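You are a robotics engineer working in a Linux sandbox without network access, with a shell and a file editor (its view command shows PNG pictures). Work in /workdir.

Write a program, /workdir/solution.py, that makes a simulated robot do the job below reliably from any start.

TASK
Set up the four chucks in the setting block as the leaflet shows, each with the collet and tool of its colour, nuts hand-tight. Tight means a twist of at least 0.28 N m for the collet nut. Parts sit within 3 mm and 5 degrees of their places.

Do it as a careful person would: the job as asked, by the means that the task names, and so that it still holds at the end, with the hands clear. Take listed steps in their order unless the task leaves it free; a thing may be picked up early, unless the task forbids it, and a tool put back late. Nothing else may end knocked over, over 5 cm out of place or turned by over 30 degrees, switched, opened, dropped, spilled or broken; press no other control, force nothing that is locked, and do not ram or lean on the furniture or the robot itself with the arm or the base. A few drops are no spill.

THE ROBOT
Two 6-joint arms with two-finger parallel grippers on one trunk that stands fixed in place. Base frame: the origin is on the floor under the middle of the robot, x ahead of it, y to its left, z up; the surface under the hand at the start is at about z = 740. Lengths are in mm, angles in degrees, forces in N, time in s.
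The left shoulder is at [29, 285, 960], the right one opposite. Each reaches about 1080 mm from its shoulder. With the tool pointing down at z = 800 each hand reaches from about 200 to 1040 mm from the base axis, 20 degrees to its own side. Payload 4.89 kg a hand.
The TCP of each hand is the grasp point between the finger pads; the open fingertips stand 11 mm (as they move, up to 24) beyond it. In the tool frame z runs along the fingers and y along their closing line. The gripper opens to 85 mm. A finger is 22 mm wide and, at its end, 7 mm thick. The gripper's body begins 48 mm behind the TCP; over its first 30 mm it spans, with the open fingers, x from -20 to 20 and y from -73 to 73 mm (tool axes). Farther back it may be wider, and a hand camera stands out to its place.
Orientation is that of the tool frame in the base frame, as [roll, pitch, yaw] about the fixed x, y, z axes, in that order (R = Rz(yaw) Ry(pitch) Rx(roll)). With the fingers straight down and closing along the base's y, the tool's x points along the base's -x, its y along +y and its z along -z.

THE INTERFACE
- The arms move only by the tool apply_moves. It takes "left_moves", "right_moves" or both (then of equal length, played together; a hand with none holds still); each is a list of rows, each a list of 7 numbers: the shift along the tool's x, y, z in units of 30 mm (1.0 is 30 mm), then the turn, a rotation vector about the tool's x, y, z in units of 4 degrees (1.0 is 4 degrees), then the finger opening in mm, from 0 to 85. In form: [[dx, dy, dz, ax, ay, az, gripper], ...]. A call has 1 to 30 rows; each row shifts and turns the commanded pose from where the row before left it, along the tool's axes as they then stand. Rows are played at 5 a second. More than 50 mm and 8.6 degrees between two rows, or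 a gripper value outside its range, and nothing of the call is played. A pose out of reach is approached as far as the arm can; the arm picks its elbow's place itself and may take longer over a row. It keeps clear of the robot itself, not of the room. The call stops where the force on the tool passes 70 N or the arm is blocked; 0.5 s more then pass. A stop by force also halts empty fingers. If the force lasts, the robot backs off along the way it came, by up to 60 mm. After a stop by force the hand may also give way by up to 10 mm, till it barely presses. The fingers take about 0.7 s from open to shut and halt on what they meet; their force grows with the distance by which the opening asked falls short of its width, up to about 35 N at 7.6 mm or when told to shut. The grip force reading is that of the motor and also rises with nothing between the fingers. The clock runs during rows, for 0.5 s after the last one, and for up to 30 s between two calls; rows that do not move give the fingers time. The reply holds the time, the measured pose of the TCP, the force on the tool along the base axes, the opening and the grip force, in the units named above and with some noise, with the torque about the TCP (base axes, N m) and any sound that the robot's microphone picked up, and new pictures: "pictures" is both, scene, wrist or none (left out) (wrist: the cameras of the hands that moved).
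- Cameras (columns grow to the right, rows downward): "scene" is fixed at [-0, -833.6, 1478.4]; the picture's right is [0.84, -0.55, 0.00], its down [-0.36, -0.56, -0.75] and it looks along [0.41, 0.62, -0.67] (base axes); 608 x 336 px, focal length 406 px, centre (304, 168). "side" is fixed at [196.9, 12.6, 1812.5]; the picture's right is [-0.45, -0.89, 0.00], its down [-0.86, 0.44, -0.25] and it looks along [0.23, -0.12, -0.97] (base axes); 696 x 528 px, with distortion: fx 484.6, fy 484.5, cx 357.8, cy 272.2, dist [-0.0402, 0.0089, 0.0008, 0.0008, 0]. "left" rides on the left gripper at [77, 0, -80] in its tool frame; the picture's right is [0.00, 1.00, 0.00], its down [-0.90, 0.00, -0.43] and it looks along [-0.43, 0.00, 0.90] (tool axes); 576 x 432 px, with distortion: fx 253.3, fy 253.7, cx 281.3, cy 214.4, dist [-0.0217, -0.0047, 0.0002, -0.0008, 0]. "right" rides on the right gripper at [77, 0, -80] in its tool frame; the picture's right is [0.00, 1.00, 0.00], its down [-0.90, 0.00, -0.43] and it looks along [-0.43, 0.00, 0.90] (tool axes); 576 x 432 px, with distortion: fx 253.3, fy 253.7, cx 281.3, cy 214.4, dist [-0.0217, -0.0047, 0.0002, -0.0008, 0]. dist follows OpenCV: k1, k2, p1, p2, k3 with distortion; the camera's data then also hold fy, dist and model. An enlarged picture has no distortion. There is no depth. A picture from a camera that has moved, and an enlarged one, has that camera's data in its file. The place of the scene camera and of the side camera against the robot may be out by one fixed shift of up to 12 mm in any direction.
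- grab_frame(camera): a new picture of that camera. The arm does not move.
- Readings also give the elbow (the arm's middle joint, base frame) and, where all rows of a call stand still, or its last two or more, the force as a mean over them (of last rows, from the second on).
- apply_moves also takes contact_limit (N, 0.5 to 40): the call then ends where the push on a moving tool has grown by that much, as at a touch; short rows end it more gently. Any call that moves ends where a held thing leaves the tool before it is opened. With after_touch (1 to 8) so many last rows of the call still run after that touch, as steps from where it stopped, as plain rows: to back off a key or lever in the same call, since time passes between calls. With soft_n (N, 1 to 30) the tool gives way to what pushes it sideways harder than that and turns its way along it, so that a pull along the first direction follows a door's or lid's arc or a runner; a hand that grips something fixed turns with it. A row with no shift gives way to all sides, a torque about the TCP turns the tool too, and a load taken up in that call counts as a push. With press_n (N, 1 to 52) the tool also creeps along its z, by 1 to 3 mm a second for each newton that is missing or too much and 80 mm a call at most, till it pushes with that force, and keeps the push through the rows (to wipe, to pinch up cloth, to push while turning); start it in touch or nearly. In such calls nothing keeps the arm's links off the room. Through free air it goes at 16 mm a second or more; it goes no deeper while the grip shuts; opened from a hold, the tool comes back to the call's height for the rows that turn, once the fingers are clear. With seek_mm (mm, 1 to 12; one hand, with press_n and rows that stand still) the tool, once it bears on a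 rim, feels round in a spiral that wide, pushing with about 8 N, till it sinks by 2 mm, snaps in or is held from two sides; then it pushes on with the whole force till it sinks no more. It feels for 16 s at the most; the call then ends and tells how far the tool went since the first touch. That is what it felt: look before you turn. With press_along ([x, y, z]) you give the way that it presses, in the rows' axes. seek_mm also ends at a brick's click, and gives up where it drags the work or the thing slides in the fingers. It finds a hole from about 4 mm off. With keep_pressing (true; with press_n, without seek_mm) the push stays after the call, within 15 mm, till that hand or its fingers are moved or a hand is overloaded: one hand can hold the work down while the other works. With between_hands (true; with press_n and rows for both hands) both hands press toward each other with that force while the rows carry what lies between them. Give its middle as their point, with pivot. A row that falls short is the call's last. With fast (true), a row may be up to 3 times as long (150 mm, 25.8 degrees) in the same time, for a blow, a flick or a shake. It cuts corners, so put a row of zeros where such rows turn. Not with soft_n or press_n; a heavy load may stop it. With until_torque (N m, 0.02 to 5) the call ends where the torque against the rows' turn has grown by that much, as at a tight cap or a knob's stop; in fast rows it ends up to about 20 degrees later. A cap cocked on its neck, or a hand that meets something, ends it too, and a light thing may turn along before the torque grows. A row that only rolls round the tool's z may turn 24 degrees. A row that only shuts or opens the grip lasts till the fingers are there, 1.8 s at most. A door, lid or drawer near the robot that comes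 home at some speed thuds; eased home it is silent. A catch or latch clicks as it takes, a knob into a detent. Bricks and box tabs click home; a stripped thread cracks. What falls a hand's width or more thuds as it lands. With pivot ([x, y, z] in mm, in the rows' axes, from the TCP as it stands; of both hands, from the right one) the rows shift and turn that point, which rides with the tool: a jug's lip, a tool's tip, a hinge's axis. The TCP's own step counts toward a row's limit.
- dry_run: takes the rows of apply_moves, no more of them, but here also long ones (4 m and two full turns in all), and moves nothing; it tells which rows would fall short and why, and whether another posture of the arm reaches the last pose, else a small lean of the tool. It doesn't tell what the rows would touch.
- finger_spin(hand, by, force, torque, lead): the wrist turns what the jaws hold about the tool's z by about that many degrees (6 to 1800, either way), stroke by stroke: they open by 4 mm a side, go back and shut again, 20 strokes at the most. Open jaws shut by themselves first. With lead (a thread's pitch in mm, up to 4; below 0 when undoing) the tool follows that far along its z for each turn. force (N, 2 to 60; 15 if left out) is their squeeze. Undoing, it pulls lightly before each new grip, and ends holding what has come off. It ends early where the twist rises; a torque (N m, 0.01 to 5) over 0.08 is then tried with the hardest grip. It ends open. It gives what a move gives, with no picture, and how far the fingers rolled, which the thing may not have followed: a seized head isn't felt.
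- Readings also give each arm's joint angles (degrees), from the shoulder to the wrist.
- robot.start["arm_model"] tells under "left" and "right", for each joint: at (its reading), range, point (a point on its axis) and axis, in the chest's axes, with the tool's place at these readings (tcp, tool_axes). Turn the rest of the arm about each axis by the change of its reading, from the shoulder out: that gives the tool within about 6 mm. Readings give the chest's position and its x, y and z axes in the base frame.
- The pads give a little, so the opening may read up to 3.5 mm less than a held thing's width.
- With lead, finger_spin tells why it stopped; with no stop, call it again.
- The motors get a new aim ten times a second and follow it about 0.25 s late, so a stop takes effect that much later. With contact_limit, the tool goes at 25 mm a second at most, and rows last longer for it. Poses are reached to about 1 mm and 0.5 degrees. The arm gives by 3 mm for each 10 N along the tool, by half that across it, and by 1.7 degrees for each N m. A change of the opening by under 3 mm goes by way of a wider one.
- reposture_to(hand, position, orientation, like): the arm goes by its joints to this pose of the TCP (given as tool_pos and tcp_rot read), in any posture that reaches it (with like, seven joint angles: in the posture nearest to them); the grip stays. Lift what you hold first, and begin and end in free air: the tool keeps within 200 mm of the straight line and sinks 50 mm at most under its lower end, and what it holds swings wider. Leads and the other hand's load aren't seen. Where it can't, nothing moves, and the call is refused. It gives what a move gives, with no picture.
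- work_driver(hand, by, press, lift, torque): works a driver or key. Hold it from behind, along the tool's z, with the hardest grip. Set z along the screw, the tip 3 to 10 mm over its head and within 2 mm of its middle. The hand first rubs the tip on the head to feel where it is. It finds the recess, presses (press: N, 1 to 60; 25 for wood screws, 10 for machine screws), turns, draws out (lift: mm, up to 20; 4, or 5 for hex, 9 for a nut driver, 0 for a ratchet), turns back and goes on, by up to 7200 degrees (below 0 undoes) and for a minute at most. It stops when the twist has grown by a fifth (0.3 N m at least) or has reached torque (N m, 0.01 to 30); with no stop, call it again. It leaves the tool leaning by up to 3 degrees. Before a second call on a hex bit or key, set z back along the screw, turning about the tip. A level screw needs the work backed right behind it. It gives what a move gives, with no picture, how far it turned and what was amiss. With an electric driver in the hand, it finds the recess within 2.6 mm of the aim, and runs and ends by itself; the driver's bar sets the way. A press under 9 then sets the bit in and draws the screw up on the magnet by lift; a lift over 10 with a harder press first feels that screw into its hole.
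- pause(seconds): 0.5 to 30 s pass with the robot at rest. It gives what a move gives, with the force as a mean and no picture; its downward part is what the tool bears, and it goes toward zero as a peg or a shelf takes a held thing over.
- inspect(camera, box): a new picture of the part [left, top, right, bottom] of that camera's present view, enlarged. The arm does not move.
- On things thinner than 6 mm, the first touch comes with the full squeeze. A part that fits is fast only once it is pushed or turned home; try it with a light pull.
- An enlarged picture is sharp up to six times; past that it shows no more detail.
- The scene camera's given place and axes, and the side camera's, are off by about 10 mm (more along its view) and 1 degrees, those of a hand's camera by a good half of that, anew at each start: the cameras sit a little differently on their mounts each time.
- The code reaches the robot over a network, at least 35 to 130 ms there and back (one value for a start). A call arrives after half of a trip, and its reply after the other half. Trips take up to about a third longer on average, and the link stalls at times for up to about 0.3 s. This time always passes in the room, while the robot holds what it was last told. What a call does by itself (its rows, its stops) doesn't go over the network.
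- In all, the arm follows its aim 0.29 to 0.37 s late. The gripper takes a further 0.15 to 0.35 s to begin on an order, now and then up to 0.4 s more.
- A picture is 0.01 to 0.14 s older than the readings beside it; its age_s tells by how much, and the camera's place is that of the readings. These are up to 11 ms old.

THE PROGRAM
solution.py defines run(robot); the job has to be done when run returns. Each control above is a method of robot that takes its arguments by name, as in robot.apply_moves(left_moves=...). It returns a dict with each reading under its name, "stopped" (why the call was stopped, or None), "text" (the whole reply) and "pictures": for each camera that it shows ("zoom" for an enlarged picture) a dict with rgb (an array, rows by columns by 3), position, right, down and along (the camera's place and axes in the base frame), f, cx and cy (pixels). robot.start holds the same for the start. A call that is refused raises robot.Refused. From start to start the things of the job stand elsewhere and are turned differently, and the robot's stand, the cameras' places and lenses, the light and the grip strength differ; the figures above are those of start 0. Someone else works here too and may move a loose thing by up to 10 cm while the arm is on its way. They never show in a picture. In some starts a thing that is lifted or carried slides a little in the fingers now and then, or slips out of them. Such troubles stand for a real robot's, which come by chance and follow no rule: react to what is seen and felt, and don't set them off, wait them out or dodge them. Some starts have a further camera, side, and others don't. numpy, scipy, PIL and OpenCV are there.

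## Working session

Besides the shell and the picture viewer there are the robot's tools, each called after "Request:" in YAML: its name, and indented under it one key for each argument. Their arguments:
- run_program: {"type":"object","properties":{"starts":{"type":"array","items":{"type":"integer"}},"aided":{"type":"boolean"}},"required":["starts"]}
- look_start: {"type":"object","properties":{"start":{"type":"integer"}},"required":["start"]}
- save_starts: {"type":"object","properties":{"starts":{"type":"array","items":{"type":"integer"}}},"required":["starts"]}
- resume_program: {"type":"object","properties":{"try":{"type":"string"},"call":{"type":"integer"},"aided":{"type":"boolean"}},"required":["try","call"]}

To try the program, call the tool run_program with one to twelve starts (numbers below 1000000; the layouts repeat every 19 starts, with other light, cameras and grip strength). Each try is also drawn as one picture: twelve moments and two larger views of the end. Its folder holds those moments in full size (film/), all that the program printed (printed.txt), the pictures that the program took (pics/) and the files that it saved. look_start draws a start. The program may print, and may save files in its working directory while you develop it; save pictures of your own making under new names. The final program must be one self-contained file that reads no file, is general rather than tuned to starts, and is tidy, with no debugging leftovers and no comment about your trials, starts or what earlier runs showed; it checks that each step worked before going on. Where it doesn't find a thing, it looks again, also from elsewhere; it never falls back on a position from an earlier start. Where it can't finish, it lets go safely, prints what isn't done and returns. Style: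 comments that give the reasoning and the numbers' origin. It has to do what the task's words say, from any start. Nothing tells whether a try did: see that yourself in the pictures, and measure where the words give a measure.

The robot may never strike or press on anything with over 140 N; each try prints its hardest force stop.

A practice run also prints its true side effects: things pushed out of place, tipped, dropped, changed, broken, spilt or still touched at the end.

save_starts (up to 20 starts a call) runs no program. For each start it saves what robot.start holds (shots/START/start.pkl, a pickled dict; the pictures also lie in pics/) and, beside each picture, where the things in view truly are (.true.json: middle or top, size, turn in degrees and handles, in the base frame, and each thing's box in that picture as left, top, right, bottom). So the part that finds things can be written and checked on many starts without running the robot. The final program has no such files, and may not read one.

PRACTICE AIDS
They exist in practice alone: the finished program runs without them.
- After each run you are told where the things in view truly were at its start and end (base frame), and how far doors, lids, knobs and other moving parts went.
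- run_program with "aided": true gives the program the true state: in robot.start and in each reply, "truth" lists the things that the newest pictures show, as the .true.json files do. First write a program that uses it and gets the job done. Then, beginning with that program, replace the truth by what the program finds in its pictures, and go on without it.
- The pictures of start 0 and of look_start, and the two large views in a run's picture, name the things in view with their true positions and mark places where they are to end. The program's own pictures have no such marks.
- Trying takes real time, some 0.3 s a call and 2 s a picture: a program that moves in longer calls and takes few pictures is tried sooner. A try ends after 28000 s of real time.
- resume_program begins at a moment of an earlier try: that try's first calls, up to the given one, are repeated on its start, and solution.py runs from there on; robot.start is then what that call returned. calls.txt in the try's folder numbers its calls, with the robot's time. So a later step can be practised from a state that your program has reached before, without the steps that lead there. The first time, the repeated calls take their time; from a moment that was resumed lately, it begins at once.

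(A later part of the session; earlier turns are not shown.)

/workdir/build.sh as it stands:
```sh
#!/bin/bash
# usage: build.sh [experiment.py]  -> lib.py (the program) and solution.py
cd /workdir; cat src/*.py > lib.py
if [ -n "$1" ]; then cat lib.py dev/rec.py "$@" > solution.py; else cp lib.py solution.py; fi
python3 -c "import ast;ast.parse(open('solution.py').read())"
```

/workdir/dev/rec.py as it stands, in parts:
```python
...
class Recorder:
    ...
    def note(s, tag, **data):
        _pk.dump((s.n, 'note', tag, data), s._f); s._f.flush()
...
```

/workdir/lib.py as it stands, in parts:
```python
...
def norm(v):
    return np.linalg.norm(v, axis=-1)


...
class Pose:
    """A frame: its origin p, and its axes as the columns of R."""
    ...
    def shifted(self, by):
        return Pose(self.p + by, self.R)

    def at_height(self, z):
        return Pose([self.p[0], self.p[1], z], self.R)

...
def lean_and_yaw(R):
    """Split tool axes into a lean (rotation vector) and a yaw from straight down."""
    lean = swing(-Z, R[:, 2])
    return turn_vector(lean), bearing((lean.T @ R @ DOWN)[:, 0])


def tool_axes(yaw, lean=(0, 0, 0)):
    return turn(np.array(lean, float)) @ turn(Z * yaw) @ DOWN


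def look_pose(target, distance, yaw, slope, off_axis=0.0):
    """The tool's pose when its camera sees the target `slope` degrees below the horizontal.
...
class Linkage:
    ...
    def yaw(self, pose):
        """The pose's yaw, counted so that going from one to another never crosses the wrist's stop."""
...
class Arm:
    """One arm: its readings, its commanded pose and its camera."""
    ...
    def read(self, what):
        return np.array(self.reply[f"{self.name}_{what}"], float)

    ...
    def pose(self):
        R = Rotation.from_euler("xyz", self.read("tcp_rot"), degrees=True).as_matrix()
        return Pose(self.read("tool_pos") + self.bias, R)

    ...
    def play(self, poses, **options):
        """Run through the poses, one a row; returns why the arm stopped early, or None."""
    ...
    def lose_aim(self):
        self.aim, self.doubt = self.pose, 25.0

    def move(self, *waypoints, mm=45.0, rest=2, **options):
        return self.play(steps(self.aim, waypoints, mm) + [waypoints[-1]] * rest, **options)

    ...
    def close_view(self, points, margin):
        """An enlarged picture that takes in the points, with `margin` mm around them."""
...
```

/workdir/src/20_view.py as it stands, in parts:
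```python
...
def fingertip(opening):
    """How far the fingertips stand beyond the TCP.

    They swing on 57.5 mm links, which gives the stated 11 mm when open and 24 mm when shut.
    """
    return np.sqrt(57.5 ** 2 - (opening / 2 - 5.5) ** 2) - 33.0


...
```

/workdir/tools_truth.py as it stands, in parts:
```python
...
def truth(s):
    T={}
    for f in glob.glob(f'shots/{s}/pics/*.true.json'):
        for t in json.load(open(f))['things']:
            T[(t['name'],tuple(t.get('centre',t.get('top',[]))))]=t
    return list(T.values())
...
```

```bash
cd /workdir && cat src/30_fit.py src/40_block.py
```

```text
# ---------------------------------------------------------------- fitting shapes to edges

# How each material stands out from wood and steel, as weights of the tones R, G and B.
CONTRAST = {"red": (1, -0.6, -0.4), "yellow": (0.45, 0.45, -0.9), "green": (-0.9, 1, -0.1),
            "blue": (-0.8, 0, 0.8), "dark": (-0.6, -0.3, -0.1)}


class Outline:
    """Edge points of a model: where each is, how it runs, which way is out and what lies inside."""

    def __init__(self):
        self.pieces = []

    def add(self, points, tangents, outward, material):
        contrast = np.array(CONTRAST.get(material, (0, 0, 0)), float)
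        self.pieces.append(np.stack(np.broadcast_arrays(points, tangents, outward, contrast)))

    def add_line(self, a, b, outward, material, gap=1.5):
        a, b = np.array(a, float), np.array(b, float)
        n = max(1, round(norm(b - a) / gap))
        self.add(a + np.outer((np.arange(n) + 0.5) / n, b - a), unit(b - a), unit(outward), material)

    def done(self):
        return np.concatenate(self.pieces, axis=1)


def find_edges(view, pose, outline, reach):
    """For each outline point, the best edge within `reach` mm across it.

    Returns the visible points, the edges' pixels, their normals, weights from 0 to 1, the pixels
    to a mm and whether a contrast was expected there.
    """
    points, tangents, outward, contrast = outline[:, view.sees(pose.outward(outline[0]))]
    if len(points) < 5:
        return None
    world = pose.outward(points)
    pixels = view.project(world)
    along = unit(view.project(pose.outward(points + 0.1 * tangents)) - pixels)
    across = along[:, ::-1] * (1, -1)
    out = view.project(pose.outward(points + 0.1 * outward)) - pixels
    across *= np.where((out * across).sum(axis=1) < 0, -1, 1)[:, None]
    scale = view.f / np.median(view.eye.inward(world)[:, 2])
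    span = max(reach * scale, 2.0)
    s = np.arange(-np.ceil(span) - 2.5, np.ceil(span) + 2.6, 0.5)
    line = pixels[:, None] + s[:, None] * across[:, None]
    rgb = sum(sample(view.rgb, line + k * along[:, None]) for k in (-1.5, 0, 1.5)) / 3
    # The steepest change gives the place; the change of tone tells whether it is the right edge.
    slope, s = norm(rgb[:, 5:-3] - rgb[:, 3:-5]), s[4:-4]
    fall = np.einsum("nsc,nc->ns", tones(rgb[:, :-8]) - tones(rgb[:, 8:]), contrast)
    marked = contrast.any(axis=1)
    merit = slope * np.where(marked[:, None], ramp(fall, 0.04, 0.3), 0.5)
    peak = (slope[:, 1:-1] >= slope[:, :-2]) & (slope[:, 1:-1] > slope[:, 2:])
    merit = merit[:, 1:-1] * peak
    best = (merit * np.exp(-0.5 * (s[1:-1] / span) ** 2)).argmax(axis=1)
    n = np.arange(len(best))
    a, b, c = (slope[n, best + k] for k in range(3))
    offset = s[best + 1] + np.clip(0.25 * (a - c) / np.minimum(a - 2 * b + c, -1e-6), -0.25, 0.25)
    weight = ramp(merit[n, best], 2.0, 10.0)        # grey levels a pixel; grain stays under 2
    return points, pixels + offset[:, None] * across, across, weight, scale, marked


def fit_edges(outline_from, place, spread, views, reaches, x=None):
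    """Move a model until its outline lies on the pictures' edges.

    `place` turns the unknowns into the model's pose and `spread` says how far each may stray.
    Returns the pose and the share of the marked outline that found its edge.
    """
    spread = np.array(spread, float)
    x = 0 * spread if x is None else x.copy()
    for reach in reaches:
        pose = place(x)
        found = [(view, find_edges(view, pose, outline_from(pose.inward(view.eye.p)), reach))
                 for view in views]
        found = [(view, *edges) for view, edges in found if edges]
        if not found:
            return pose, 0.0
        weight = np.concatenate([f[4] for f in found])
        marked = np.concatenate([f[6] for f in found])
        # An edge is good to a third of the search width, and to half a pixel at best.
        slack = np.concatenate([np.full(len(f[1]), max(reach * f[5] / 3, 0.5)) for f in found])

        def misses(x):
            pose = place(x)
            return np.concatenate([((view.project(pose.outward(points)) - pixels) * across).sum(axis=1)
                                   for view, points, pixels, across, *_ in found]) / slack

        miss = misses(x)
        slopes = np.array([(misses(x + 0.01 * e) - miss) / 0.01 for e in np.eye(len(x))]).T
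        change = 0 * x
        for _ in range(6):
            # Neighbouring points err together, so about five of them count as one.
            w = weight / (1 + (miss + slopes @ change) ** 2) / 5
            change = -np.linalg.solve(slopes.T @ (slopes * w[:, None]) + np.diag(spread ** -2),
                                      slopes.T @ (w * miss) + x / spread ** 2)
        x += change
    on_edge = (abs(miss + slopes @ change) < 2) & (weight > 0.1)
    return place(x), float(on_edge[marked].sum() / max(marked.sum(), 20))


# ---------------------------------------------------------------- the setting block

class Block:
    """The setting block. Its frame lies mid-way on the socket rings' top, y toward socket T1."""

    TOP = TABLE + 72.0
    PITCH = 78.5
    KEY = 5.5

    def __init__(self, pose):
        self.pose = pose

    def socket(self, k):
        return self.pose.outward([0, (1.5 - k) * self.PITCH, 0])

    @classmethod
    def spot(cls, view, around=None):
        """Match the block's top (dark holes and keys on a light face) in one view."""
        step = 2.0
        if around is None:
            grid, yaws = level_grid((150, -800), (1150, 800), step, cls.TOP), np.arange(-42, 43, 2)
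        else:
            grid = level_grid(around.p - 200, around.p + 200, step, cls.TOP)
            yaws = [bearing(around.R[:, 0])]
        pixels = view.project(grid)
        valid = sample(view.open_mask(), pixels, cv2.BORDER_CONSTANT)
        # The blue channel sets the light grey block off against both holes and wood.
        shade = tones(sample(view.rgb, pixels)[..., 2])
        shade = (shade - cv2.blur(shade * valid, (41, 41)) / (cv2.blur(valid, (41, 41)) + 1e-3)) * valid
        best = (-1, None)
        for yaw in yaws:
            R = turn(Z * yaw)
            x, y, _ = np.moveaxis(level_grid((-170, -170), (171, 171), step, 0) @ R, 2, 0)
            face = ((abs(x) < 32) & (abs(y) < 150)).astype(np.float32)
            y = wrap(y - cls.PITCH / 2, cls.PITCH)
            light = (np.hypot(x, y) > 17) & ((abs(x) > 7) | (abs(y) > 26))
            pattern = ((light - light[face > 0].mean()) * face).astype(np.float32)
            # The added grain keeps plain surfaces from matching by chance.
            energy = cv2.matchTemplate(shade ** 2 + 0.01, face, cv2.TM_CCORR)
            match = cv2.matchTemplate(shade, pattern, cv2.TM_CCORR) / np.sqrt(energy * (pattern ** 2).sum())
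            i, j = np.unravel_index(match.argmax(), match.shape)
            if match[i, j] > best[0]:
                best = (match[i, j], Pose(grid[i + 85, j + 85], R))
        return best

    @classmethod
    def outline(cls, eye):
        """The block's crisp edges as seen from `eye` (block frame): long edges and key tops."""
        outline = Outline()
        for x in (-34.1, 34.1):
            outline.add_line([x, -140, -3.2], [x, 140, -3.2], X * x, None, gap=5)
        for y in (np.arange(4) - 1.5) * cls.PITCH:
            for key in (Y * (y - 22), Y * (y + 22)):
                for out, half, wide in ((X, 7.25, 4), (-X, 7.25, 4), (Y, 4, 7.25), (-Y, 4, 7.25)):
                    middle, along = key + out * half, np.cross(out, Z) * (wide - 1.5)
                    # Where a key's side faces the camera, its outline is its foot, not its top.
                    middle[2] = 0 if (eye - middle) @ out > 0 else cls.KEY
                    outline.add_line(middle - along, middle + along, out, "dark", gap=1.2)
            for r, rim in ((16.9, heading(np.r_[-48:49:6, 132:229:6])),):
                near = rim @ unit(eye - Y * y) > -0.15
                outline.add(Y * y + r * rim[near], np.cross(rim[near], Z), rim[near], "dark")
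        return outline.done()


def calibrate(block, views):
    """Fit the block's pose, each camera's seat and the second arm's offset to views of the block."""
    arms = list(dict.fromkeys(view.arm for view in views))
    rough = block.pose
    # What the task says of the cameras' seats (6 mm, 0.6 degrees) bounds the fit.
    spread = np.r_[50, 50, 1, 10, np.tile([6, 6, 6, 0.8, 0.8, 0.8, 1, 1, 1], len(arms))]

    def place(x):
        block.pose = Pose(rough.p + x[:3], turn(Z * x[3]) @ rough.R)
        for arm, own in zip(arms, x[4:].reshape(-1, 9)):
            arm.mount, arm.bias = MOUNT @ Pose(own[:3], turn(own[3:6])), own[6:].copy()
        return block.pose

    # The cameras start up to 10 mm out, too far for edges, so whole matches come first.
    place(0 * spread)
    marks = []
    for view in views:
        seen = Block.spot(view, rough)[1]
        middle = seen.inward(view.on_level(view.size / 2, Block.TOP))
        marks.append((view, middle, view.size / 2))

    def misses(x):
        pose = place(x)
        return np.concatenate([(view.on_level(pixel, pose.p[2]) - pose.outward(mark))[:2]
                               for view, mark, pixel in marks] + [x / spread, x[3:4]])

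    x = least_squares(misses, 0 * spread, loss="soft_l1").x
    return fit_edges(Block.outline, place, spread, views, (3, 2.5, 2, 1.5, 1, 1, 0.7, 0.7), x)
```

```bash
cd /workdir && cat src/50_arm.py dev/rec.py dev/logs.py dev/e_collect.py
```

```text
# ---------------------------------------------------------------- the arms

def lean_and_yaw(R):
    """Split tool axes into a lean (rotation vector) and a yaw from straight down."""
    lean = swing(-Z, R[:, 2])
    return turn_vector(lean), bearing((lean.T @ R @ DOWN)[:, 0])


def tool_axes(yaw, lean=(0, 0, 0)):
    return turn(np.array(lean, float)) @ turn(Z * yaw) @ DOWN


def look_pose(target, distance, yaw, slope, off_axis=0.0):
    """The tool's pose when its camera sees the target `slope` degrees below the horizontal.

    The fingers hide all from 11 degrees beyond the optical axis on, so the target is put
    `off_axis` degrees to the other side of it.
    """
    R = turn(Z * yaw) @ turn(Y * (slope - off_axis - 64.6)) @ DOWN
    sight = turn(Z * yaw) @ turn(Y * slope) @ X
    return Pose(target - distance * sight - R @ MOUNT.p, R)


def steps(start, waypoints, mm=45.0, degrees=8.2):
    """Poses along straight pieces through the waypoints, no farther apart than a row may go."""
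    poses = []
    for end in waypoints:
        twist = turn_vector(start.R.T @ end.R)
        n = int(max(1, np.ceil(norm(end.p - start.p) / mm), np.ceil(norm(twist) / degrees)))
        poses += [Pose(start.p + (end.p - start.p) * k / n, start.R @ turn(twist * k / n))
                  for k in range(1, n + 1)]
        start = end
    return poses


class Linkage:
    """An arm's joints, to judge reach and the wrist's room before anything moves."""

    def __init__(self, model, chest):
        live = [k for k, (low, high) in enumerate(model["range"]) if high > low]
        self.home = np.array(model["at"])[live]
        self.limits = np.array(model["range"])[live]
        self.points = chest.outward(model["point"])[live]
        self.axes = unit(np.array(model["axis"])[live] @ chest.R.T)
        self.tool = chest @ Pose(model["tcp"], np.array(model["tool_axes"]).T)

    def forward(self, joints):
        frame, points, axes = Pose(), [], []
        turns = turn(self.axes * (joints - self.home)[:, None])
        for point, axis, R in zip(self.points, self.axes, turns):
            points.append(frame.outward(point))
            axes.append(frame.R @ axis)
            frame = frame @ Pose(point - R @ point, R)
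        return frame @ self.tool, np.array(points), np.array(axes)

    def solve(self, pose):
        """Joint angles and joint places for a pose, in the start's posture; None if out of reach."""
        base = self.points[0]
        wrist = self.tool.inward(self.points[4])
        swung = wrap(bearing(pose.outward(wrist * Z) - base) - bearing(self.tool.p - base))
        yawed = lean_and_yaw(pose.R)[1] - lean_and_yaw(self.tool.R)[1]
        joints = self.home.copy()
        joints[0] += swung * self.axes[0, 2]
        joints[5] += wrap(yawed - swung) * self.axes[5, 2]
        for _ in range(25):
            tool, points, axes = self.forward(joints)
            # A radian is weighed as 300 mm, about the length of the hand.
            miss = np.r_[pose.p - tool.p, 300 * np.radians(turn_vector(pose.R @ tool.R.T))]
            if norm(miss) < 0.5:
                joints[5] = wrap(joints[5])
                spare = np.minimum(joints - self.limits[:, 0], self.limits[:, 1] - joints)
                # A nearly straight elbow follows badly, hence the 20 degrees.
                return (joints, points) if spare.min() > 3 and joints[2] > 20 else None
            jacobian = np.hstack([np.cross(axes, tool.p - points), 300 * axes]).T
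            step = np.degrees(np.linalg.solve(jacobian.T @ jacobian + 25 * np.eye(6), jacobian.T @ miss))
            joints += step * min(1, 25 / abs(step).max())
        return None

    def yaw(self, pose):
        """The pose's yaw, counted so that going from one to another never crosses the wrist's stop."""
        yaw = lean_and_yaw(pose.R)[1]
        solved = self.solve(pose)
        near = bearing(pose.p - self.points[0])
        if solved:
            near = lean_and_yaw(self.tool.R)[1] + (solved[0] - self.home)[[0, 5]] @ self.axes[[0, 5], 2]
        return near + wrap(yaw - near)


class Arm:
    """One arm: its readings, its commanded pose and its camera."""

    def __init__(self, robot, name):
        self.robot, self.name, self.reply = robot, name, robot.start
        self.side = 1 if name == "left" else -1
        chest = Pose(robot.start["chest position"], np.array(robot.start["chest axes"]).T)
        self.linkage = Linkage(robot.start["arm_model"][name], chest)
        self.mount = MOUNT              # the camera's true seat, found by calibration
        self.bias = np.zeros(3)         # from this arm's readings to the frame common to both
        self.tint = np.zeros(3)         # the camera's colour cast
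        self.aim, self.doubt = self.pose, 1.0
        self.grip = 85.0

    def read(self, what):
        return np.array(self.reply[f"{self.name}_{what}"], float)

    @property
    def pose(self):
        R = Rotation.from_euler("xyz", self.read("tcp_rot"), degrees=True).as_matrix()
        return Pose(self.read("tool_pos") + self.bias, R)

    @property
    def opening(self):
        return float(self.read("opening"))

    def rows(self, poses):
        rows, last = [], self.aim
        for pose in poses:
            step = last.inverse() @ pose
            rows.append(np.r_[step.p / 30, turn_vector(step.R) / 4, self.grip].round(5).tolist())
            last = pose
        return {f"{self.name}_moves": rows}

    def play(self, poses, **options):
        """Run through the poses, one a row; returns why the arm stopped early, or None."""
        for first in range(0, len(poses), 30):
            batch = poses[first:first + 30]
            self.reply = self.robot.apply_moves(**self.rows(batch), **options)
            way = max(norm(p.p - self.aim.p) + norm(turn_vector(p.R.T @ self.aim.R)) for p in batch)
            self.aim = batch[-1]
            if self.reply["stopped"] or norm(self.pose.p - self.aim.p) > 8:
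                self.lose_aim()
                return self.reply["stopped"] or "fell short"
            if way > 0.01 and not options:
                scatter = (0.35 if way < 6 else 0.9) ** 2
                gain = self.doubt / (self.doubt + scatter)
                self.doubt = self.doubt * (1 - gain) + 0.002
                pose = self.pose
                self.aim = Pose(self.aim.p + gain * (pose.p - self.aim.p),
                                turn(gain * turn_vector(pose.R @ self.aim.R.T)) @ self.aim.R)
        return None

    def lose_aim(self):
        self.aim, self.doubt = self.pose, 25.0

    def move(self, *waypoints, mm=45.0, rest=2, **options):
        return self.play(steps(self.aim, waypoints, mm) + [waypoints[-1]] * rest, **options)

    def can_follow(self, waypoints):
        try:
            reply = self.robot.dry_run(**self.rows(waypoints))
        except self.robot.Refused:
            return False
        return "every row is in reach" in reply

    def wide_view(self):
        return View(self.robot.grab_frame(camera=self.name)["pictures"][self.name], self)

    def close_view(self, points, margin):
        """An enlarged picture that takes in the points, with `margin` mm around them."""
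        lens = self.robot.start["pictures"][self.name]
        size = np.array(lens["rgb"].shape[1::-1])
        q = (self.pose @ self.mount).inward(np.atleast_2d(points))
        depth = np.maximum(q[:, 2:], 30)
        pixels = q[:, :2] / depth * lens["f"] + (lens["cx"], lens["cy"])
        low = (pixels - margin * lens["f"] / depth).min(axis=0)
        high = (pixels + margin * lens["f"] / depth).max(axis=0)
        half = size / 2 * np.clip(((high - low) / size).max(), 1 / 6, 0.9)    # sharp up to six times
        middle = np.clip((low + high) / 2, half, size - half)
        box = np.r_[middle - half, middle + half].round().astype(int).tolist()
        return View(self.robot.inspect(camera=self.name, box=box)["pictures"]["zoom"], self)


# ---- development recorder (not part of the final program)
import pickle as _pk, time as _time
class Recorder:
    def __init__(s, robot):
        s._r = robot; s.Refused = robot.Refused; s.start = robot.start; s.n = 0
        s._f = open('log.pkl', 'wb'); s._put('start', {}, robot.start); s.t0 = _time.time()
    def _put(s, name, kw, out):
        o = {k: v for k, v in out.items() if k != 'pictures'}
        o['pictures'] = {c: {k: v for k, v in p.items() if k != 'rgb'} for c, p in out.get('pictures', {}).items()}
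        o['wall'] = _time.time(); o['cpu'] = _time.process_time()
        _pk.dump((s.n, name, kw, o), s._f); s._f.flush()
    def note(s, tag, **data):
        _pk.dump((s.n, 'note', tag, data), s._f); s._f.flush()
    def __getattr__(s, name):
        def call(**kw):
            out = getattr(s._r, name)(**kw); s.n += 1; s._put(name, kw, out)
            return out
        return call
import pickle,glob,cv2,numpy as np,json
np.set_printoptions(precision=2,suppress=True,linewidth=190)
def folder(r): return glob.glob('/workdir/runs/%03d_*'%r)[0] if isinstance(r,int) else r
def load(r):
    f=open(folder(r)+'/log.pkl','rb');L=[]
    while True:
        try:L.append(pickle.load(f))
        except EOFError:break
    return L
import sys; sys.path.insert(0,'/workdir')
import lib
class Rb:
    Refused=Exception
class Run:
    """Rebuilds the arms and every hand-camera View of a recorded run."""
    def __init__(s,r):
        s.dir=folder(r); s.L=load(r); s.robot=Rb(); s.robot.start=s.L[0][3]
        s.arms={h:lib.Arm(s.robot,h) for h in('left','right')}
        s.shots={}; s.notes=[]; last=s.robot.start; s.replies={}
        for n,name,kw,o in s.L:
            if name=='note': s.notes.append((n,kw,o)); continue
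            if 'left_tool_pos' in o: last=o
            s.replies[n]=last
            if name in('grab_frame','inspect') and kw['camera'] in s.arms:
                c=list(o['pictures'])[0]; s.shots[n]=(kw['camera'],c,o['pictures'][c],last)
        fs=[f for f in glob.glob(s.dir+'/pics/*.png') if not f.split('/')[-1].startswith('000_')]
        fs.sort(key=lambda f:int(f.split('/')[-1].split('_')[0])); fs=fs[max(0,len(fs)-len(s.shots)):]
        if len(fs)!=len(s.shots): print('pictures',len(fs),'shots',len(s.shots))
        s.files=dict(zip(s.shots,fs))
    def bgr(s,n): return cv2.imread(s.files[n])
    def view(s,n):
        h,c,p,rep=s.shots[n]; a=s.arms[h]; a.reply=rep
        b=s.bgr(n); v=lib.View(dict(p,rgb=b[:,:,::-1]),a); v.bgr=b; v.n=n
        return v
    def tagged(s,tag): return [(n,d) for n,t,d in s.notes if t==tag]
    def views(s,tag): return [s.view(n) for n,d in s.tagged(tag)]

def route(arm, a, b):
    (l0, _), (l1, _) = lean_and_yaw(a.R), lean_and_yaw(b.R)
    y0, y1 = arm.linkage.yaw(a), arm.linkage.yaw(b)
    n = int(max(1, np.ceil(norm(b.p - a.p) / 44), np.ceil(np.hypot(y1 - y0, norm(l1 - l0)) / 7.5)))
    return [Pose(a.p + (b.p - a.p) * t, tool_axes(y0 + (y1 - y0) * t, l0 + (l1 - l0) * t)) for t in np.arange(1, n + 1) / n]

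def run(robot):
    robot = Recorder(robot)
    out = open('out.txt', 'w')
    def say(*a): print(*a, file=out, flush=True)
    arms = {h: Arm(robot, h) for h in ('left', 'right')}
    T = robot.start['truth']
    ref = np.array([t['centre'] for t in T if 'drill' in t['name']][0]) + [90, 296, 0]; ref[2] = 812
    def go(arm, pose):
        r = route(arm, arm.aim, pose)
        if not arm.can_follow(r[::-3][::-1]):
            say('cannot', arm.name, pose.p); return False
        s = arm.play(r + [pose] * 2)
        if s: say('stopped', s)
        return not s
    def park(arm): go(arm, Pose([430, arm.side * 560, 1120], DOWN))
    def look(arm, target, dist, yaw, slope, off=0, zmin=935):
        base = look_pose(target, dist, yaw, slope, off)
        ax = unit(np.cross(target - arm.linkage.points[0], Z))
        for lean in (0, 10, -10, 20, -20, 30, -30):
            p = base.turned(turn(ax * lean), target)
            if p.p[2] < zmin: p = p.shifted(unit((p @ MOUNT).p - target) * (zmin - p.p[2]) * 1.2)
            if arm.linkage.solve(p) and go(arm, p): return True
        return False
    for h, o in (('right', 'left'), ('left', 'right')):
        arm = arms[h]; park(arms[o])
        for x, ys in ((-190, (400, 240, 80)), (30, (80, 240, 400))):
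            for y in ys:
                if look(arm, np.array([ref[0] + x, ref[1] + arm.side * y, TABLE]), 390, 0, 85, 14):
                    arm.wide_view(); robot.note('survey', hand=h)
        target = ref + [0, arm.side * 78, 0]
        for dist, yaw, slope in ((300, -90, 70), (230, -45, 55), (300, 0, 85), (200, 0, 62), (330, 0, 45), (230, 45, 55), (300, 90, 70)):
            if look(arm, target, dist, yaw, slope, zmin=920):
                arm.close_view([target - Y * 40, target + Y * 40], 38); robot.note('cal', hand=h)
        arm.close_view(arm.pose.outward([[0, 45, 5], [0, -45, 5]]), 12); robot.note('fingers', hand=h)
        mine = sorted([t for t in T if (t['centre'][1] > -60) == (h == 'left')], key=lambda t: t['centre'][1] * arm.side)
        yaws = [45, -45]
        for t in mine:
            c = np.array(t['centre'])
            for yaw in yaws:
                if look(arm, c, 250, yaw, 65):
                    L = t['size'][2] / 2
                    if t['tilt'] < 10: arm.close_view([c - Z * L, c + Z * L], t['size'][0] / 2 + 12)
                    else: arm.close_view([c], L + 15)
                    robot.note('part', hand=h, truth=t)
            yaws = yaws[::-1]
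    park(arms['left'])
    rng = np.random.default_rng(int(abs(robot.start['left_tool_pos'][0]) * 10))
    for k in range(60):
        arm = arms['right' if k % 3 else 'left']
        p = np.array([rng.uniform(215, 300), rng.uniform(-660, -100), rng.choice([775, 810, 865])])
        pose = Pose(p, tool_axes(rng.uniform(-180, 180), heading(rng.uniform(0, 360)) * rng.choice([0, 0, 20, 40])))
        sol = arm.linkage.solve(pose); top = pose.at_height(1000)
        if not sol or not arm.linkage.solve(top): continue
        r = route(arm, arm.aim, top)[::-3][::-1] + [pose]
        o = robot.dry_run(**arm.rows(r))
        robot.note('dry', hand=arm.name, p=pose.p, R=pose.R, text=o['text'], n=len(r), joints=sol[0])
```

View /workdir/start0/pics/000_side.png

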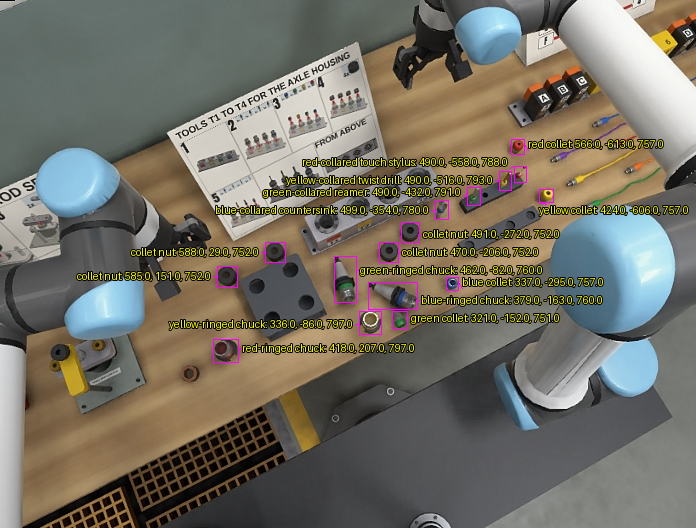

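```bash
cd /workdir && cat dev/t_cal.py tools_truth.py mosaic.py; ls v dev; python3 -c "
import tools_truth as T
for t in T.truth(1): print(t)
"
```

```text
import sys;sys.path.insert(0,'dev')
from logs import *
from lib import *
import time
from mosaic import mosaic
def draw(v,pose,ol,s=1.5,col=(0,0,255)):
    im=cv2.resize((255*(v.bgr/255.)**.7).astype('u1'),None,fx=s,fy=s,interpolation=cv2.INTER_CUBIC)
    P=pose.outward(ol(pose.inward(v.eye.p))[0]);P=P[v.sees(P)]
    for u in (v.project(P)+.5)*s-.5: cv2.circle(im,tuple(np.round(u).astype(int).tolist()),1,col,-1)
    return im
if __name__=='__main__':
  C={};ims=[]
  for d in sorted(glob.glob('runs/006*')):
    r=Run(d);t=time.time()
    sv=r.views('survey'); sc,p=max((Block.spot(v) for v in (sv[3],sv[9])),key=lambda a:a[0])
    b=Block(p);V=r.views('cal');_,q=calibrate(b,V)
    o=[]
    for a in r.arms.values():
        m=MOUNT.inverse()@a.mount;o+=[m.p,turn_vector(m.R),a.bias]
    print(d[9:],round(float(sc),2),b.pose.p,round(bearing(b.pose.R[:,0]),2),round(q,2),*o,round(time.time()-t,1))
    C[d]=(b.pose,{h:(a.mount,a.bias) for h,a in r.arms.items()})
    for v in r.views('fingers'):
        for s in(1,-1):
            y=s*v.opening/2
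            G=np.dstack(np.meshgrid(np.arange(5,15,.1),[0.],np.arange(5,15,.1),indexing='ij')).reshape(100,3,100).transpose(0,2,1)
            Y_,Z_=np.meshgrid(y+np.arange(-5,5,.1),11+np.arange(-5,5,.1))
            im=sample(v.bgr,v.project(v.hand.outward(np.dstack([0*Y_+11,Y_,Z_]))));im=(255*(im/255.)**.5).astype('u1');im[50,::3]=im[::3,50]=(0,0,255)
            ims.append(im)
  pickle.dump(C,open('cal006.pkl','wb'));mosaic(ims,12,'v/a.png',1.2)
import json,glob,sys,pickle
def truth(s):
    T={}
    for f in glob.glob(f'shots/{s}/pics/*.true.json'):
        for t in json.load(open(f))['things']:
            T[(t['name'],tuple(t.get('centre',t.get('top',[]))))]=t
    return list(T.values())
if __name__=='__main__':
  for s in range(20):
    d=pickle.load(open(f'shots/{s}/start.pkl','rb'))
    print('==',s,list(d['pictures']),d['left_tool_pos'],d['right_tool_pos'],d['chest position'])
    for t in sorted(truth(s),key=lambda t:t['name'][::-1]):
        print('  ',t['name'],t['centre'],'yaw',t['yaw'],'tilt',t['tilt'], {k:v for k,v in t.items() if k not in('name','centre','yaw','tilt','box','size','foot_top_z')} or '', t['size'] if s<3 else '')
import sys,cv2,numpy as np
def mosaic(ims,cols,out,scale=1.0,labels=None):
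    ims=[cv2.imread(i) if isinstance(i,str) else i for i in ims]
    ims=[cv2.resize(i,None,fx=scale,fy=scale,interpolation=cv2.INTER_AREA if scale<1 else cv2.INTER_CUBIC) for i in ims]
    h=max(i.shape[0] for i in ims);w=max(i.shape[1] for i in ims)
    rows=(len(ims)+cols-1)//cols
    M=np.zeros((rows*h,cols*w,3),np.uint8)
    for k,i in enumerate(ims):
        r,c=divmod(k,cols)
        M[r*h:r*h+i.shape[0],c*w:c*w+i.shape[1]]=i
        if labels: cv2.putText(M,str(labels[k]),(c*w+4,r*h+16),0,0.5,(0,255,255),1)
    cv2.imwrite(out,M)
if __name__=='__main__':
    mosaic(sys.argv[4:],int(sys.argv[2]),sys.argv[1],float(sys.argv[3]),[a.split('/')[-1] for a in sys.argv[4:]])
dev:
e_collect.py
logs.py
rec.py
t_cal.py

v:
a.png
b.png
c.png
{'name': 'red-ringed chuck', 'centre': [425.0, 322.0, 797.0], 'size': [43.0, 46.0, 114.0], 'yaw': 106.0, 'tilt': 0, 'foot_top_z': [740.0, 854.0], 'box': [340, 60, 386, 103]}
{'name': 'red collet', 'centre': [479.0, -281.0, 757.0], 'size': [26.0, 24.0, 34.0], 'yaw': -10.0, 'tilt': 0, 'foot_top_z': [740.0, 774.0]}
{'name': 'red-collared touch stylus', 'centre': [390.0, -408.0, 788.0], 'size': [12.0, 12.0, 90.0], 'yaw': -90.0, 'tilt': 0, 'foot_top_z': [743.0, 833.0]}
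{'name': 'yellow-ringed chuck', 'centre': [387.0, -138.0, 797.0], 'size': [43.0, 46.0, 114.0], 'yaw': -13.0, 'tilt': 0, 'foot_top_z': [740.0, 854.0], 'box': [-25, 28, 34, 73]}
{'name': 'yellow collet', 'centre': [287.0, -127.0, 757.0], 'size': [26.0, 24.0, 34.0], 'yaw': 166.0, 'tilt': 0, 'foot_top_z': [740.0, 774.0]}
{'name': 'yellow-collared twist drill', 'centre': [390.0, -366.0, 793.0], 'size': [14.0, 14.0, 100.0], 'yaw': -90.0, 'tilt': 0, 'foot_top_z': [743.0, 843.0]}
{'name': 'green-ringed chuck', 'centre': [292.0, 341.0, 797.0], 'size': [43.0, 46.0, 114.0], 'yaw': 112.0, 'tilt': 0, 'foot_top_z': [740.0, 854.0]}
{'name': 'green collet', 'centre': [228.0, -361.0, 757.0], 'size': [26.0, 24.0, 34.0], 'yaw': 0.0, 'tilt': 0, 'foot_top_z': [740.0, 774.0]}
{'name': 'green-collared reamer', 'centre': [390.0, -282.0, 791.0], 'size': [16.0, 16.0, 97.0], 'yaw': -90.0, 'tilt': 0, 'foot_top_z': [743.0, 840.0]}
{'name': 'blue-ringed chuck', 'centre': [361.0, -38.0, 797.0], 'size': [43.0, 46.0, 114.0], 'yaw': -33.0, 'tilt': 0, 'foot_top_z': [740.0, 854.0], 'box': [-3, -12, 96, 49]}
{'name': 'blue collet', 'centre': [404.0, -221.0, 757.0], 'size': [26.0, 24.0, 34.0], 'yaw': 11.0, 'tilt': 0, 'foot_top_z': [740.0, 774.0], 'box': [-25, 68, -11, 82]}
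{'name': 'blue-collared countersink', 'centre': [452.0, -347.0, 780.0], 'size': [21.0, 21.0, 80.0], 'yaw': 179.0, 'tilt': 0, 'foot_top_z': [740.0, 820.0]}
{'name': 'collet nut', 'centre': [285.0, -43.0, 752.0], 'size': [42.0, 42.0, 25.0], 'yaw': 97.0, 'tilt': 0, 'foot_top_z': [740.0, 765.0], 'box': [64, -20, 84, -14]}
{'name': 'collet nut', 'centre': [361.0, 79.0, 752.0], 'size': [42.0, 42.0, 25.0], 'yaw': -56.0, 'tilt': 0, 'foot_top_z': [740.0, 765.0], 'box': [150, 9, 189, 50]}
{'name': 'collet nut', 'centre': [339.0, -221.0, 752.0], 'size': [42.0, 42.0, 25.0], 'yaw': -150.0, 'tilt': 0, 'foot_top_z': [740.0, 765.0]}
{'name': 'collet nut', 'centre': [530.0, -341.0, 752.0], 'size': [42.0, 42.0, 25.0], 'yaw': 97.0, 'tilt': 0, 'foot_top_z': [740.0, 765.0]}
```

```bash
cd /workdir && sed -i 's/PITCH = 78.5/PITCH = 78.0/' src/40_block.py && ./build.sh && python3 dev/t_cal.py | cut -c1-260; python3 tools_truth.py | grep -E "==|chuck" | awk '{printf "%s ", $0; if (NR%5==0) print ""}' | sed 's/-ringed chuck//g; s/\.0//g; s/  */ /g' | sed -E 's/\[.scene[^]]*\] \[[^]]*\] \[[^]]*\] \[[^]]*\]//' | cut -c1-220
```

```text
start0 0.85 [ 579.71 -220.    811.82] 0.03 0.82 [-1.61 -7.77 -1.21] [-0.26 -0.28 -0.02] [-0.16  0.02  0.32] [ 2.8   1.24 -4.96] [0.27 0.58 0.4 ] [ 0.16 -0.02 -0.14] 1.6
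start10 0.85 [ 479.95 -119.94  812.09] -0.05 0.82 [-0.21  2.3  -0.32] [-0.02 -0.03  0.01] [-0.01 -0.03 -0.23] [ -4.38   5.73 -14.81] [ 0.19 -0.19  0.05] [0.01 0.03 0.15] 1.5
start11 0.85 [529.86 -20.43 812.05] -0.04 0.82 [ 0.05 -0.71 -0.79] [ 0.17 -0.32  0.16] [-0.02 -0.03 -0.2 ] [-0.04 -0.76 -9.42] [-0.28 -0.39  0.07] [0.02 0.03 0.15] 1.5
start13 0.83 [ 479.97 -220.11  811.8 ] -0.02 0.82 [-0.64 -2.28  3.52] [-0.36 -0.22 -0.92] [-0.01  0.04  0.09] [ 3.19  2.06 -4.91] [-0.29  0.21 -0.06] [ 0.01 -0.04  0.12] 1.5
start14 0.83 [629.96 -70.04 811.95] 0.03 0.83 [ 2.59  3.77 -4.48] [0.28 0.17 0.28] [-0.05 -0.01  0.21] [ 5.33  1.09 -4.8 ] [-0.75  0.31  0.45] [ 0.05  0.01 -0.16] 1.5
start15 0.86 [ 479.71 -220.01  812.01] -0.03 0.81 [-2.9  -2.66 -7.12] [-0.3   0.13 -0.01] [ 0.   -0.04  0.46] [ 0.45 -4.58  5.98] [ 0.22  0.61 -0.33] [ 0.    0.04 -0.47] 1.5
start16 0.84 [ 530.08 -170.27  811.94] 0.1 0.82 [ 5.23 -8.67 -1.54] [ 0.02 -0.33  0.72] [-0.11  0.02 -0.17] [ 1.82 -7.48 11.39] [-0.06  0.14  0.19] [ 0.11 -0.02  0.23] 1.6
start17 0.84 [830.04  30.02 812.07] 0.1 0.82 [ 1.78  2.62 -7.66] [-0.4  -0.16 -0.24] [-0.09  0.    0.1 ] [0.87 5.63 1.95] [0.41 0.62 0.12] [ 0.09 -0.01 -0.17] 1.5
start18 0.86 [729.88 -70.18 811.78] 0.11 0.82 [-4.47 -1.13  0.47] [-0.2   0.34  0.03] [-0.26  0.02  0.31] [ 2.5  -5.68  4.2 ] [-0.04 -0.01 -0.66] [ 0.26 -0.02 -0.09] 1.5
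start2 0.85 [529.8  -69.98 811.83] 0.03 0.81 [-5.4  -4.63  7.02] [-0.29  0.08 -0.1 ] [-0.03 -0.04 -0.04] [-4.47 -0.11 -4.08] [-0.2   0.11 -0.18] [0.03 0.04 0.22] 1.5
start3 0.85 [ 479.65 -220.13  812.11] 0.12 0.78 [-1.06 -5.39 -1.73] [0.16 0.54 0.19] [-0.23 -0.02 -0.07] [ 2.87 -1.95  8.51] [ 0.23 -0.31 -0.07] [ 0.23  0.02 -0.04] 1.5
start4 0.85 [ 529.75 -170.3   812.05] 0.03 0.82 [ -4.22   3.2  -12.08] [-0.31 -0.15  0.17] [-0.09 -0.03 -0.27] [ 2.98 -3.35  9.84] [-0.29  0.3  -0.08] [0.09 0.03 0.22] 1.5
== 0  red [418, 207, 797] yaw -162 tilt 0 [43, 46, 114] blue [379, -163, 760] yaw -65 tilt 75 [43, 46, 114] green [462, -82, 760] yaw -89 tilt 75 [43, 46, 114] yellow [336, -86, 797] yaw 100 tilt 0 [43, 46, 114] 
== 1  red [425, 322, 797] yaw 106 tilt 0 [43, 46, 114] blue [361, -38, 797] yaw -33 tilt 0 [43, 46, 114] green [292, 341, 797] yaw 112 tilt 0 [43, 46, 114] yellow [387, -138, 797] yaw -13 tilt 0 [43, 46, 114] 
== 2  red [304, 235, 797] yaw 10 tilt 0 [43, 46, 114] blue [440, -114, 763] yaw 33 tilt 72 [43, 46, 114] green [467, 75, 760] yaw -171 tilt 75 [43, 46, 114] yellow [325, 30, 797] yaw 178 tilt 0 [43, 46, 114] 
== 3  red [422, -208, 797] yaw -76 tilt 0 blue [389, -71, 760] yaw 97 tilt 75 green [246, 114, 797] yaw -73 tilt 0 yellow [337, -151, 760] yaw -24 tilt 75 
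== 4  red [562, 214, 797] yaw 126 tilt 0 blue [345, -26, 760] yaw 9 tilt 75 green [573, 51, 797] yaw 67 tilt 0 yellow [295, 53, 797] yaw 122 tilt 0 
== 5  red [533, 105, 797] yaw 14 tilt 0 blue [267, -208, 797] yaw -34 tilt 0 green [367, -137, 760] yaw -90 tilt 75 yellow [453, 273, 797] yaw -152 tilt 0 
== 6  red [411, -134, 797] yaw -34 tilt 0 blue [555, 211, 797] yaw 134 tilt 0 green [513, -249, 797] yaw -73 tilt 0 yellow [395, 175, 797] yaw 22 tilt 0 
== 7  red [256, 114, 797] yaw -79 tilt 0 blue [389, -162, 797] yaw -171 tilt 0 green [336, 13, 797] yaw 173 tilt 0 yellow [268, 226, 797] yaw 55 tilt 0 
== 8  red [535, 136, 797] yaw 45 tilt 0 blue [346, -78, 797] yaw 180 tilt 0 green [356, 4, 797] yaw 119 tilt 0 yellow [413, 253, 797] yaw 129 tilt 0 
== 9  red [503, 397, 797] yaw 69 tilt 0 blue [443, -58, 797] yaw 51 tilt 0 green [392, 334, 797] yaw -67 tilt 0 yellow [321, -21, 797] yaw -150 tilt 0 
== 10  red [256, 206, 797] yaw -102 tilt 0 blue [487, 54, 800] yaw -121 tilt 0 green [313, -150, 797] yaw -87 tilt 0 yellow [249, 135, 797] yaw -119 tilt 0 
== 11  red [582, 311, 797] yaw 116 tilt 0 blue [401, 63, 761] yaw -31 tilt 90 green [466, 411, 797] yaw 27 tilt 0 yellow [295, 268, 797] yaw 126 tilt 0 
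== 12  red [450, 4, 797] yaw 15 tilt 0 blue [359, 61, 797] yaw 162 tilt 0 green [298, -73, 797] yaw 154 tilt 0 yellow [537, 208, 797] yaw 121 tilt 0 
== 13  red [489, 245, 797] yaw 150 tilt 0 blue [382, 170, 797] yaw -107 tilt 0 green [406, -61, 797] yaw -156 tilt 0 yellow [496, 118, 760] yaw 90 tilt 78 
== 14  red [707, 191, 797] yaw -16 tilt 0 blue [565, 21, 797] yaw 69 tilt 0 green [705, 113, 797] yaw 114 tilt 0 yellow [418, 354, 797] yaw 145 tilt 0 
== 15  red [529, 208, 797] yaw 81 tilt 0 blue [318, 230, 797] yaw -169 tilt 0 green [558, 107, 797] yaw 11 tilt 0 yellow [533, -3, 797] yaw 176 tilt 0 
== 16  red [473, -19, 797] yaw -160 tilt 0 blue [409, -199, 797] yaw -71 tilt 0 green [519, 261, 760] yaw 172 tilt 75 yellow [302, 129, 797] yaw -143 tilt 0 
== 17  red [662, 158, 797] yaw 74 tilt 0 blue [742, 124, 797] yaw -99 tilt 0 green [786, 446, 760] yaw -176 tilt 75 yellow [600, 302, 797] yaw 56 tilt 0 
== 18  red [786, 142, 797] yaw 119 tilt 0 blue [615, 24, 760] yaw 84 tilt 75 green [648, 351, 760] yaw 168 tilt 75 yellow [504, 90, 797] yaw 34 tilt 0 
== 19  red [418, 207, 797] yaw -162 tilt 0 blue [380, -163, 760] yaw -65 tilt 75 green [462, -82, 760] yaw -89 tilt 75 yellow [336, -86, 797] yaw 100 tilt 0 
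```

```bash
cd /workdir && cat > dev/e_common.py <<'EOF'

import os
np.set_printoptions(precision=1, suppress=True, linewidth=200)
def route(arm, a, b):
    (l0, _), (l1, _) = lean_and_yaw(a.R), lean_and_yaw(b.R)
    y0, y1 = arm.linkage.yaw(a), arm.linkage.yaw(b)
    n = int(max(1, np.ceil(norm(b.p - a.p) / 44), np.ceil(np.hypot(y1 - y0, norm(l1 - l0)) / 7.5)))
    return [Pose(a.p + (b.p - a.p) * t, tool_axes(y0 + (y1 - y0) * t, l0 + (l1 - l0) * t)) for t in np.arange(1, n + 1) / n]
class Lab:
    def __init__(s, robot):
        s.robot = robot = Recorder(robot); s.out = open('out.txt', 'w')
        s.L, s.R = Arm(robot, 'left'), Arm(robot, 'right')
        s.T = robot.start.get('truth', []); s.say(os.getcwd())
    def say(s, *a): print(*a, file=s.out, flush=True)
    def show(s, tag, arm=None):
        a = arm or s.R; r = a.reply
        known = {'t', 'text', 'pictures', 'truth', 'stopped', 'chest position', 'chest axes'}
        extra = {k: v for k, v in r.items() if k not in known and not k.startswith(('left', 'right'))}
        l, y = lean_and_yaw(a.pose.R)
        s.say(s.robot.n, tag, 't%.0f' % r['t'], a.pose.p, l, '%.1f' % y, 'F', a.read('force'), 'M', (a.read('moment') * 100).round(), 'o', a.opening, a.read('grasp_force'), r['stopped'] or '', extra or '')
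    def go(s, arm, pose): return arm.play(route(arm, arm.aim, pose) + [pose] * 2)
    def grip(s, arm, g): arm.grip = g; arm.play([arm.aim] * 2)
    def find(s, name, near=None):
        c = [t for t in s.T if name in t['name']]
        return min(c, key=lambda t: 0 if near is None else norm(np.array(t['centre'][:2]) - near[:2]))
    def snap(s, tag, arm, pts, m):
        v = arm.close_view(pts, m); s.robot.note('snap', name=tag)
        cv2.imwrite('s_%03d_%s.png' % (s.robot.n, tag), v.rgb[::-1, ::-1, ::-1]); return v
    def truth(s, near, r=30):
        T = s.robot.grab_frame(camera='scene')['truth']
        s.say('   truth', [(t['name'], t['centre'], t['yaw'], t['tilt']) for t in T if norm(np.array(t['centre'][:2]) - near[:2]) < r])
EOF
cat > dev/e_phys1.py <<'EOF'

def run(robot):
    b = Lab(robot); L, R, robot = b.L, b.R, b.robot
    ref = np.array(b.find('drill')['centre']) + [90, 296, 0]; ref[2] = 812
    S = ref + [0, -117, 0]
    b.go(L, look_pose(S + Z * 60, 420, -90, 22))
    def pick(c, tipz, w, yaw):
        R.grip = w + 20
        p = Pose([c[0], c[1], tipz + fingertip(w)], tool_axes(yaw))
        b.go(R, p.at_height(1000)); R.move(p.shifted(Z * 45)); R.move(p, mm=12); b.show('at')
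        b.grip(R, 0); b.show('grip'); R.move(p.at_height(1000)); b.show('lift')
        return p
    def over(z, yaw):
        p = Pose([S[0], S[1], z], tool_axes(yaw)); b.go(R, p.at_height(1000)); R.move(p); b.show('over'); return p
    def snap(tag): b.snap(tag, L, [S, S + Z * 130], 20)
    def leave(w):
        b.grip(R, w + 14); b.show('open'); R.move(R.aim.at_height(1000))
    t = b.find('blue-ringed')
    g = pick(t['centre'], 740 + 92, 32, t['yaw'])
    p = over(g.p[2] + 80, 90); snap('chuck_over')
    R.move(p.at_height(g.p[2] + 16), mm=8, contact_limit=8); b.show('in1'); snap('chuck_in1')
    R.move(p.at_height(g.p[2] + 2), mm=2, contact_limit=8); b.show('in2'); snap('chuck_in2')
    leave(32); b.truth(S)
    t = b.find('blue collet')
    g = pick(t['centre'], 740 + 23, 25, 90)
    p = over(g.p[2] + 130, 90); snap('collet_over')
    R.move(p.at_height(g.p[2] + 90), mm=3, contact_limit=4); b.show('in'); snap('collet_in')
    leave(25); b.truth(S); snap('collet_left')
    t = b.find('nut', np.array([339, -221]))
    g = pick(t['centre'], 740 + 6, 42, 90)
    p = over(g.p[2] + 145, 90); snap('nut_over')
    R.move(p.at_height(g.p[2] + 100), mm=3, contact_limit=4); b.show('on'); snap('nut_on'); b.truth(S)
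    for k in range(3):
        R.reply = robot.apply_moves(right_moves=[[0, 0, 0, 0, 0, 5, 0]] * 3 + [[0] * 7] * 2, press_n=6); b.show('turn')
    b.truth(S); snap('nut_turned')
    R.reply = robot.finger_spin(hand='right', by=360, lead=1.5); b.show('spin'); b.say(R.reply['text'][:600]); R.lose_aim(); snap('nut_spun')
    leave(42); b.truth(S)
    t = b.find('countersink')
    g = pick(t['centre'], 740 + 45, 20, 90)
    p = over(g.p[2] + 155, 90); snap('tool_over')
    R.move(p.at_height(g.p[2] + 85), mm=3, contact_limit=4); b.show('in'); snap('tool_in')
    leave(20); b.truth(S); snap('tool_left')
    R.grip = 56
    p = over(930, 90)
    R.move(p.at_height(868 + fingertip(42)), mm=5, contact_limit=4); b.show('around'); snap('around')
    for k in range(4):
        R.reply = robot.finger_spin(hand='right', by=720, lead=1.5, torque=0.45); b.show('spin'); b.say(R.reply['text'][:300]); R.lose_aim(); snap('spun'); b.truth(S)
    leave(42); snap('end')
EOF
./build.sh dev/e_common.py dev/e_phys1.py
```

```text
(no output)
```

Request:
run_program:
  starts: [1]
  aided: true

```text
start 1: the program ran to its end; ended at 336 s after 84 calls; force stops 2, the hardest at 70 N; side effects: none; picture: runs/007_start1/film.png
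truly, at the start (base frame, mm): red-ringed chuck middle [425.0, 322.0, 797.0], turned 106.0 degrees; red collet middle [479.0, -281.0, 757.0], turned -10.0 degrees; red-collared touch stylus middle [390.0, -408.0, 788.0], turned -90.0 degrees; yellow-ringed chuck middle [387.0, -138.0, 797.0], turned -13.0 degrees; yellow collet middle [287.0, -127.0, 757.0], turned 166.0 degrees; yellow-collared twist drill middle [390.0, -366.0, 793.0], turned -90.0 degrees; green-ringed chuck middle [292.0, 341.0, 797.0], turned 112.0 degrees; green collet middle [228.0, -361.0, 757.0], turned 0.0 degrees; green-collared reamer middle [390.0, -282.0, 791.0], turned -90.0 degrees; blue-ringed chuck middle [361.0, -38.0, 797.0], turned -33.0 degrees; blue collet middle [404.0, -221.0, 757.0], turned 11.0 degrees; blue-collared countersink middle [452.0, -347.0, 780.0], turned 179.0 degrees; collet nut middle [285.0, -43.0, 752.0], turned 97.0 degrees; collet nut middle [361.0, 79.0, 752.0], turned -56.0 degrees; collet nut middle [339.0, -221.0, 752.0], turned -150.0 degrees; collet nut middle [530.0, -341.0, 752.0], turned 97.0 degrees
truly, at the end (base frame, mm): red-ringed chuck middle [425.0, 322.0, 797.0], turned 106.0 degrees; red collet middle [479.0, -281.0, 757.0], turned -10.0 degrees; red-collared touch stylus middle [390.0, -408.0, 788.0], turned -90.0 degrees; yellow-ringed chuck middle [387.0, -138.0, 797.0], turned -13.0 degrees; yellow collet middle [287.0, -127.0, 757.0], turned 166.0 degrees; yellow-collared twist drill middle [390.0, -366.0, 793.0], turned -90.0 degrees; green-ringed chuck middle [292.0, 341.0, 797.0], turned 112.0 degrees; green collet middle [228.0, -361.0, 757.0], turned 0.0 degrees; green-collared reamer middle [390.0, -282.0, 791.0],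 turned -90.0 degrees; blue-ringed chuck middle [480.0, -187.0, 803.0], turned 89.0 degrees; blue collet middle [480.0, -186.0, 854.0], turned 21.0 degrees; blue-collared countersink middle [480.0, -186.0, 877.0], turned 118.0 degrees; collet nut middle [285.0, -43.0, 752.0], turned 97.0 degrees; collet nut middle [361.0, 79.0, 752.0], turned -56.0 degrees; collet nut middle [480.0, -187.0, 863.0], turned 5.0 degrees; collet nut middle [530.0, -341.0, 752.0], turned 97.0 degrees
[ WARN:0@25.849] global loadsave.cpp:1063 imwrite_ Unsupported depth image for selected encoder is fallbacked to CV_8U.
```

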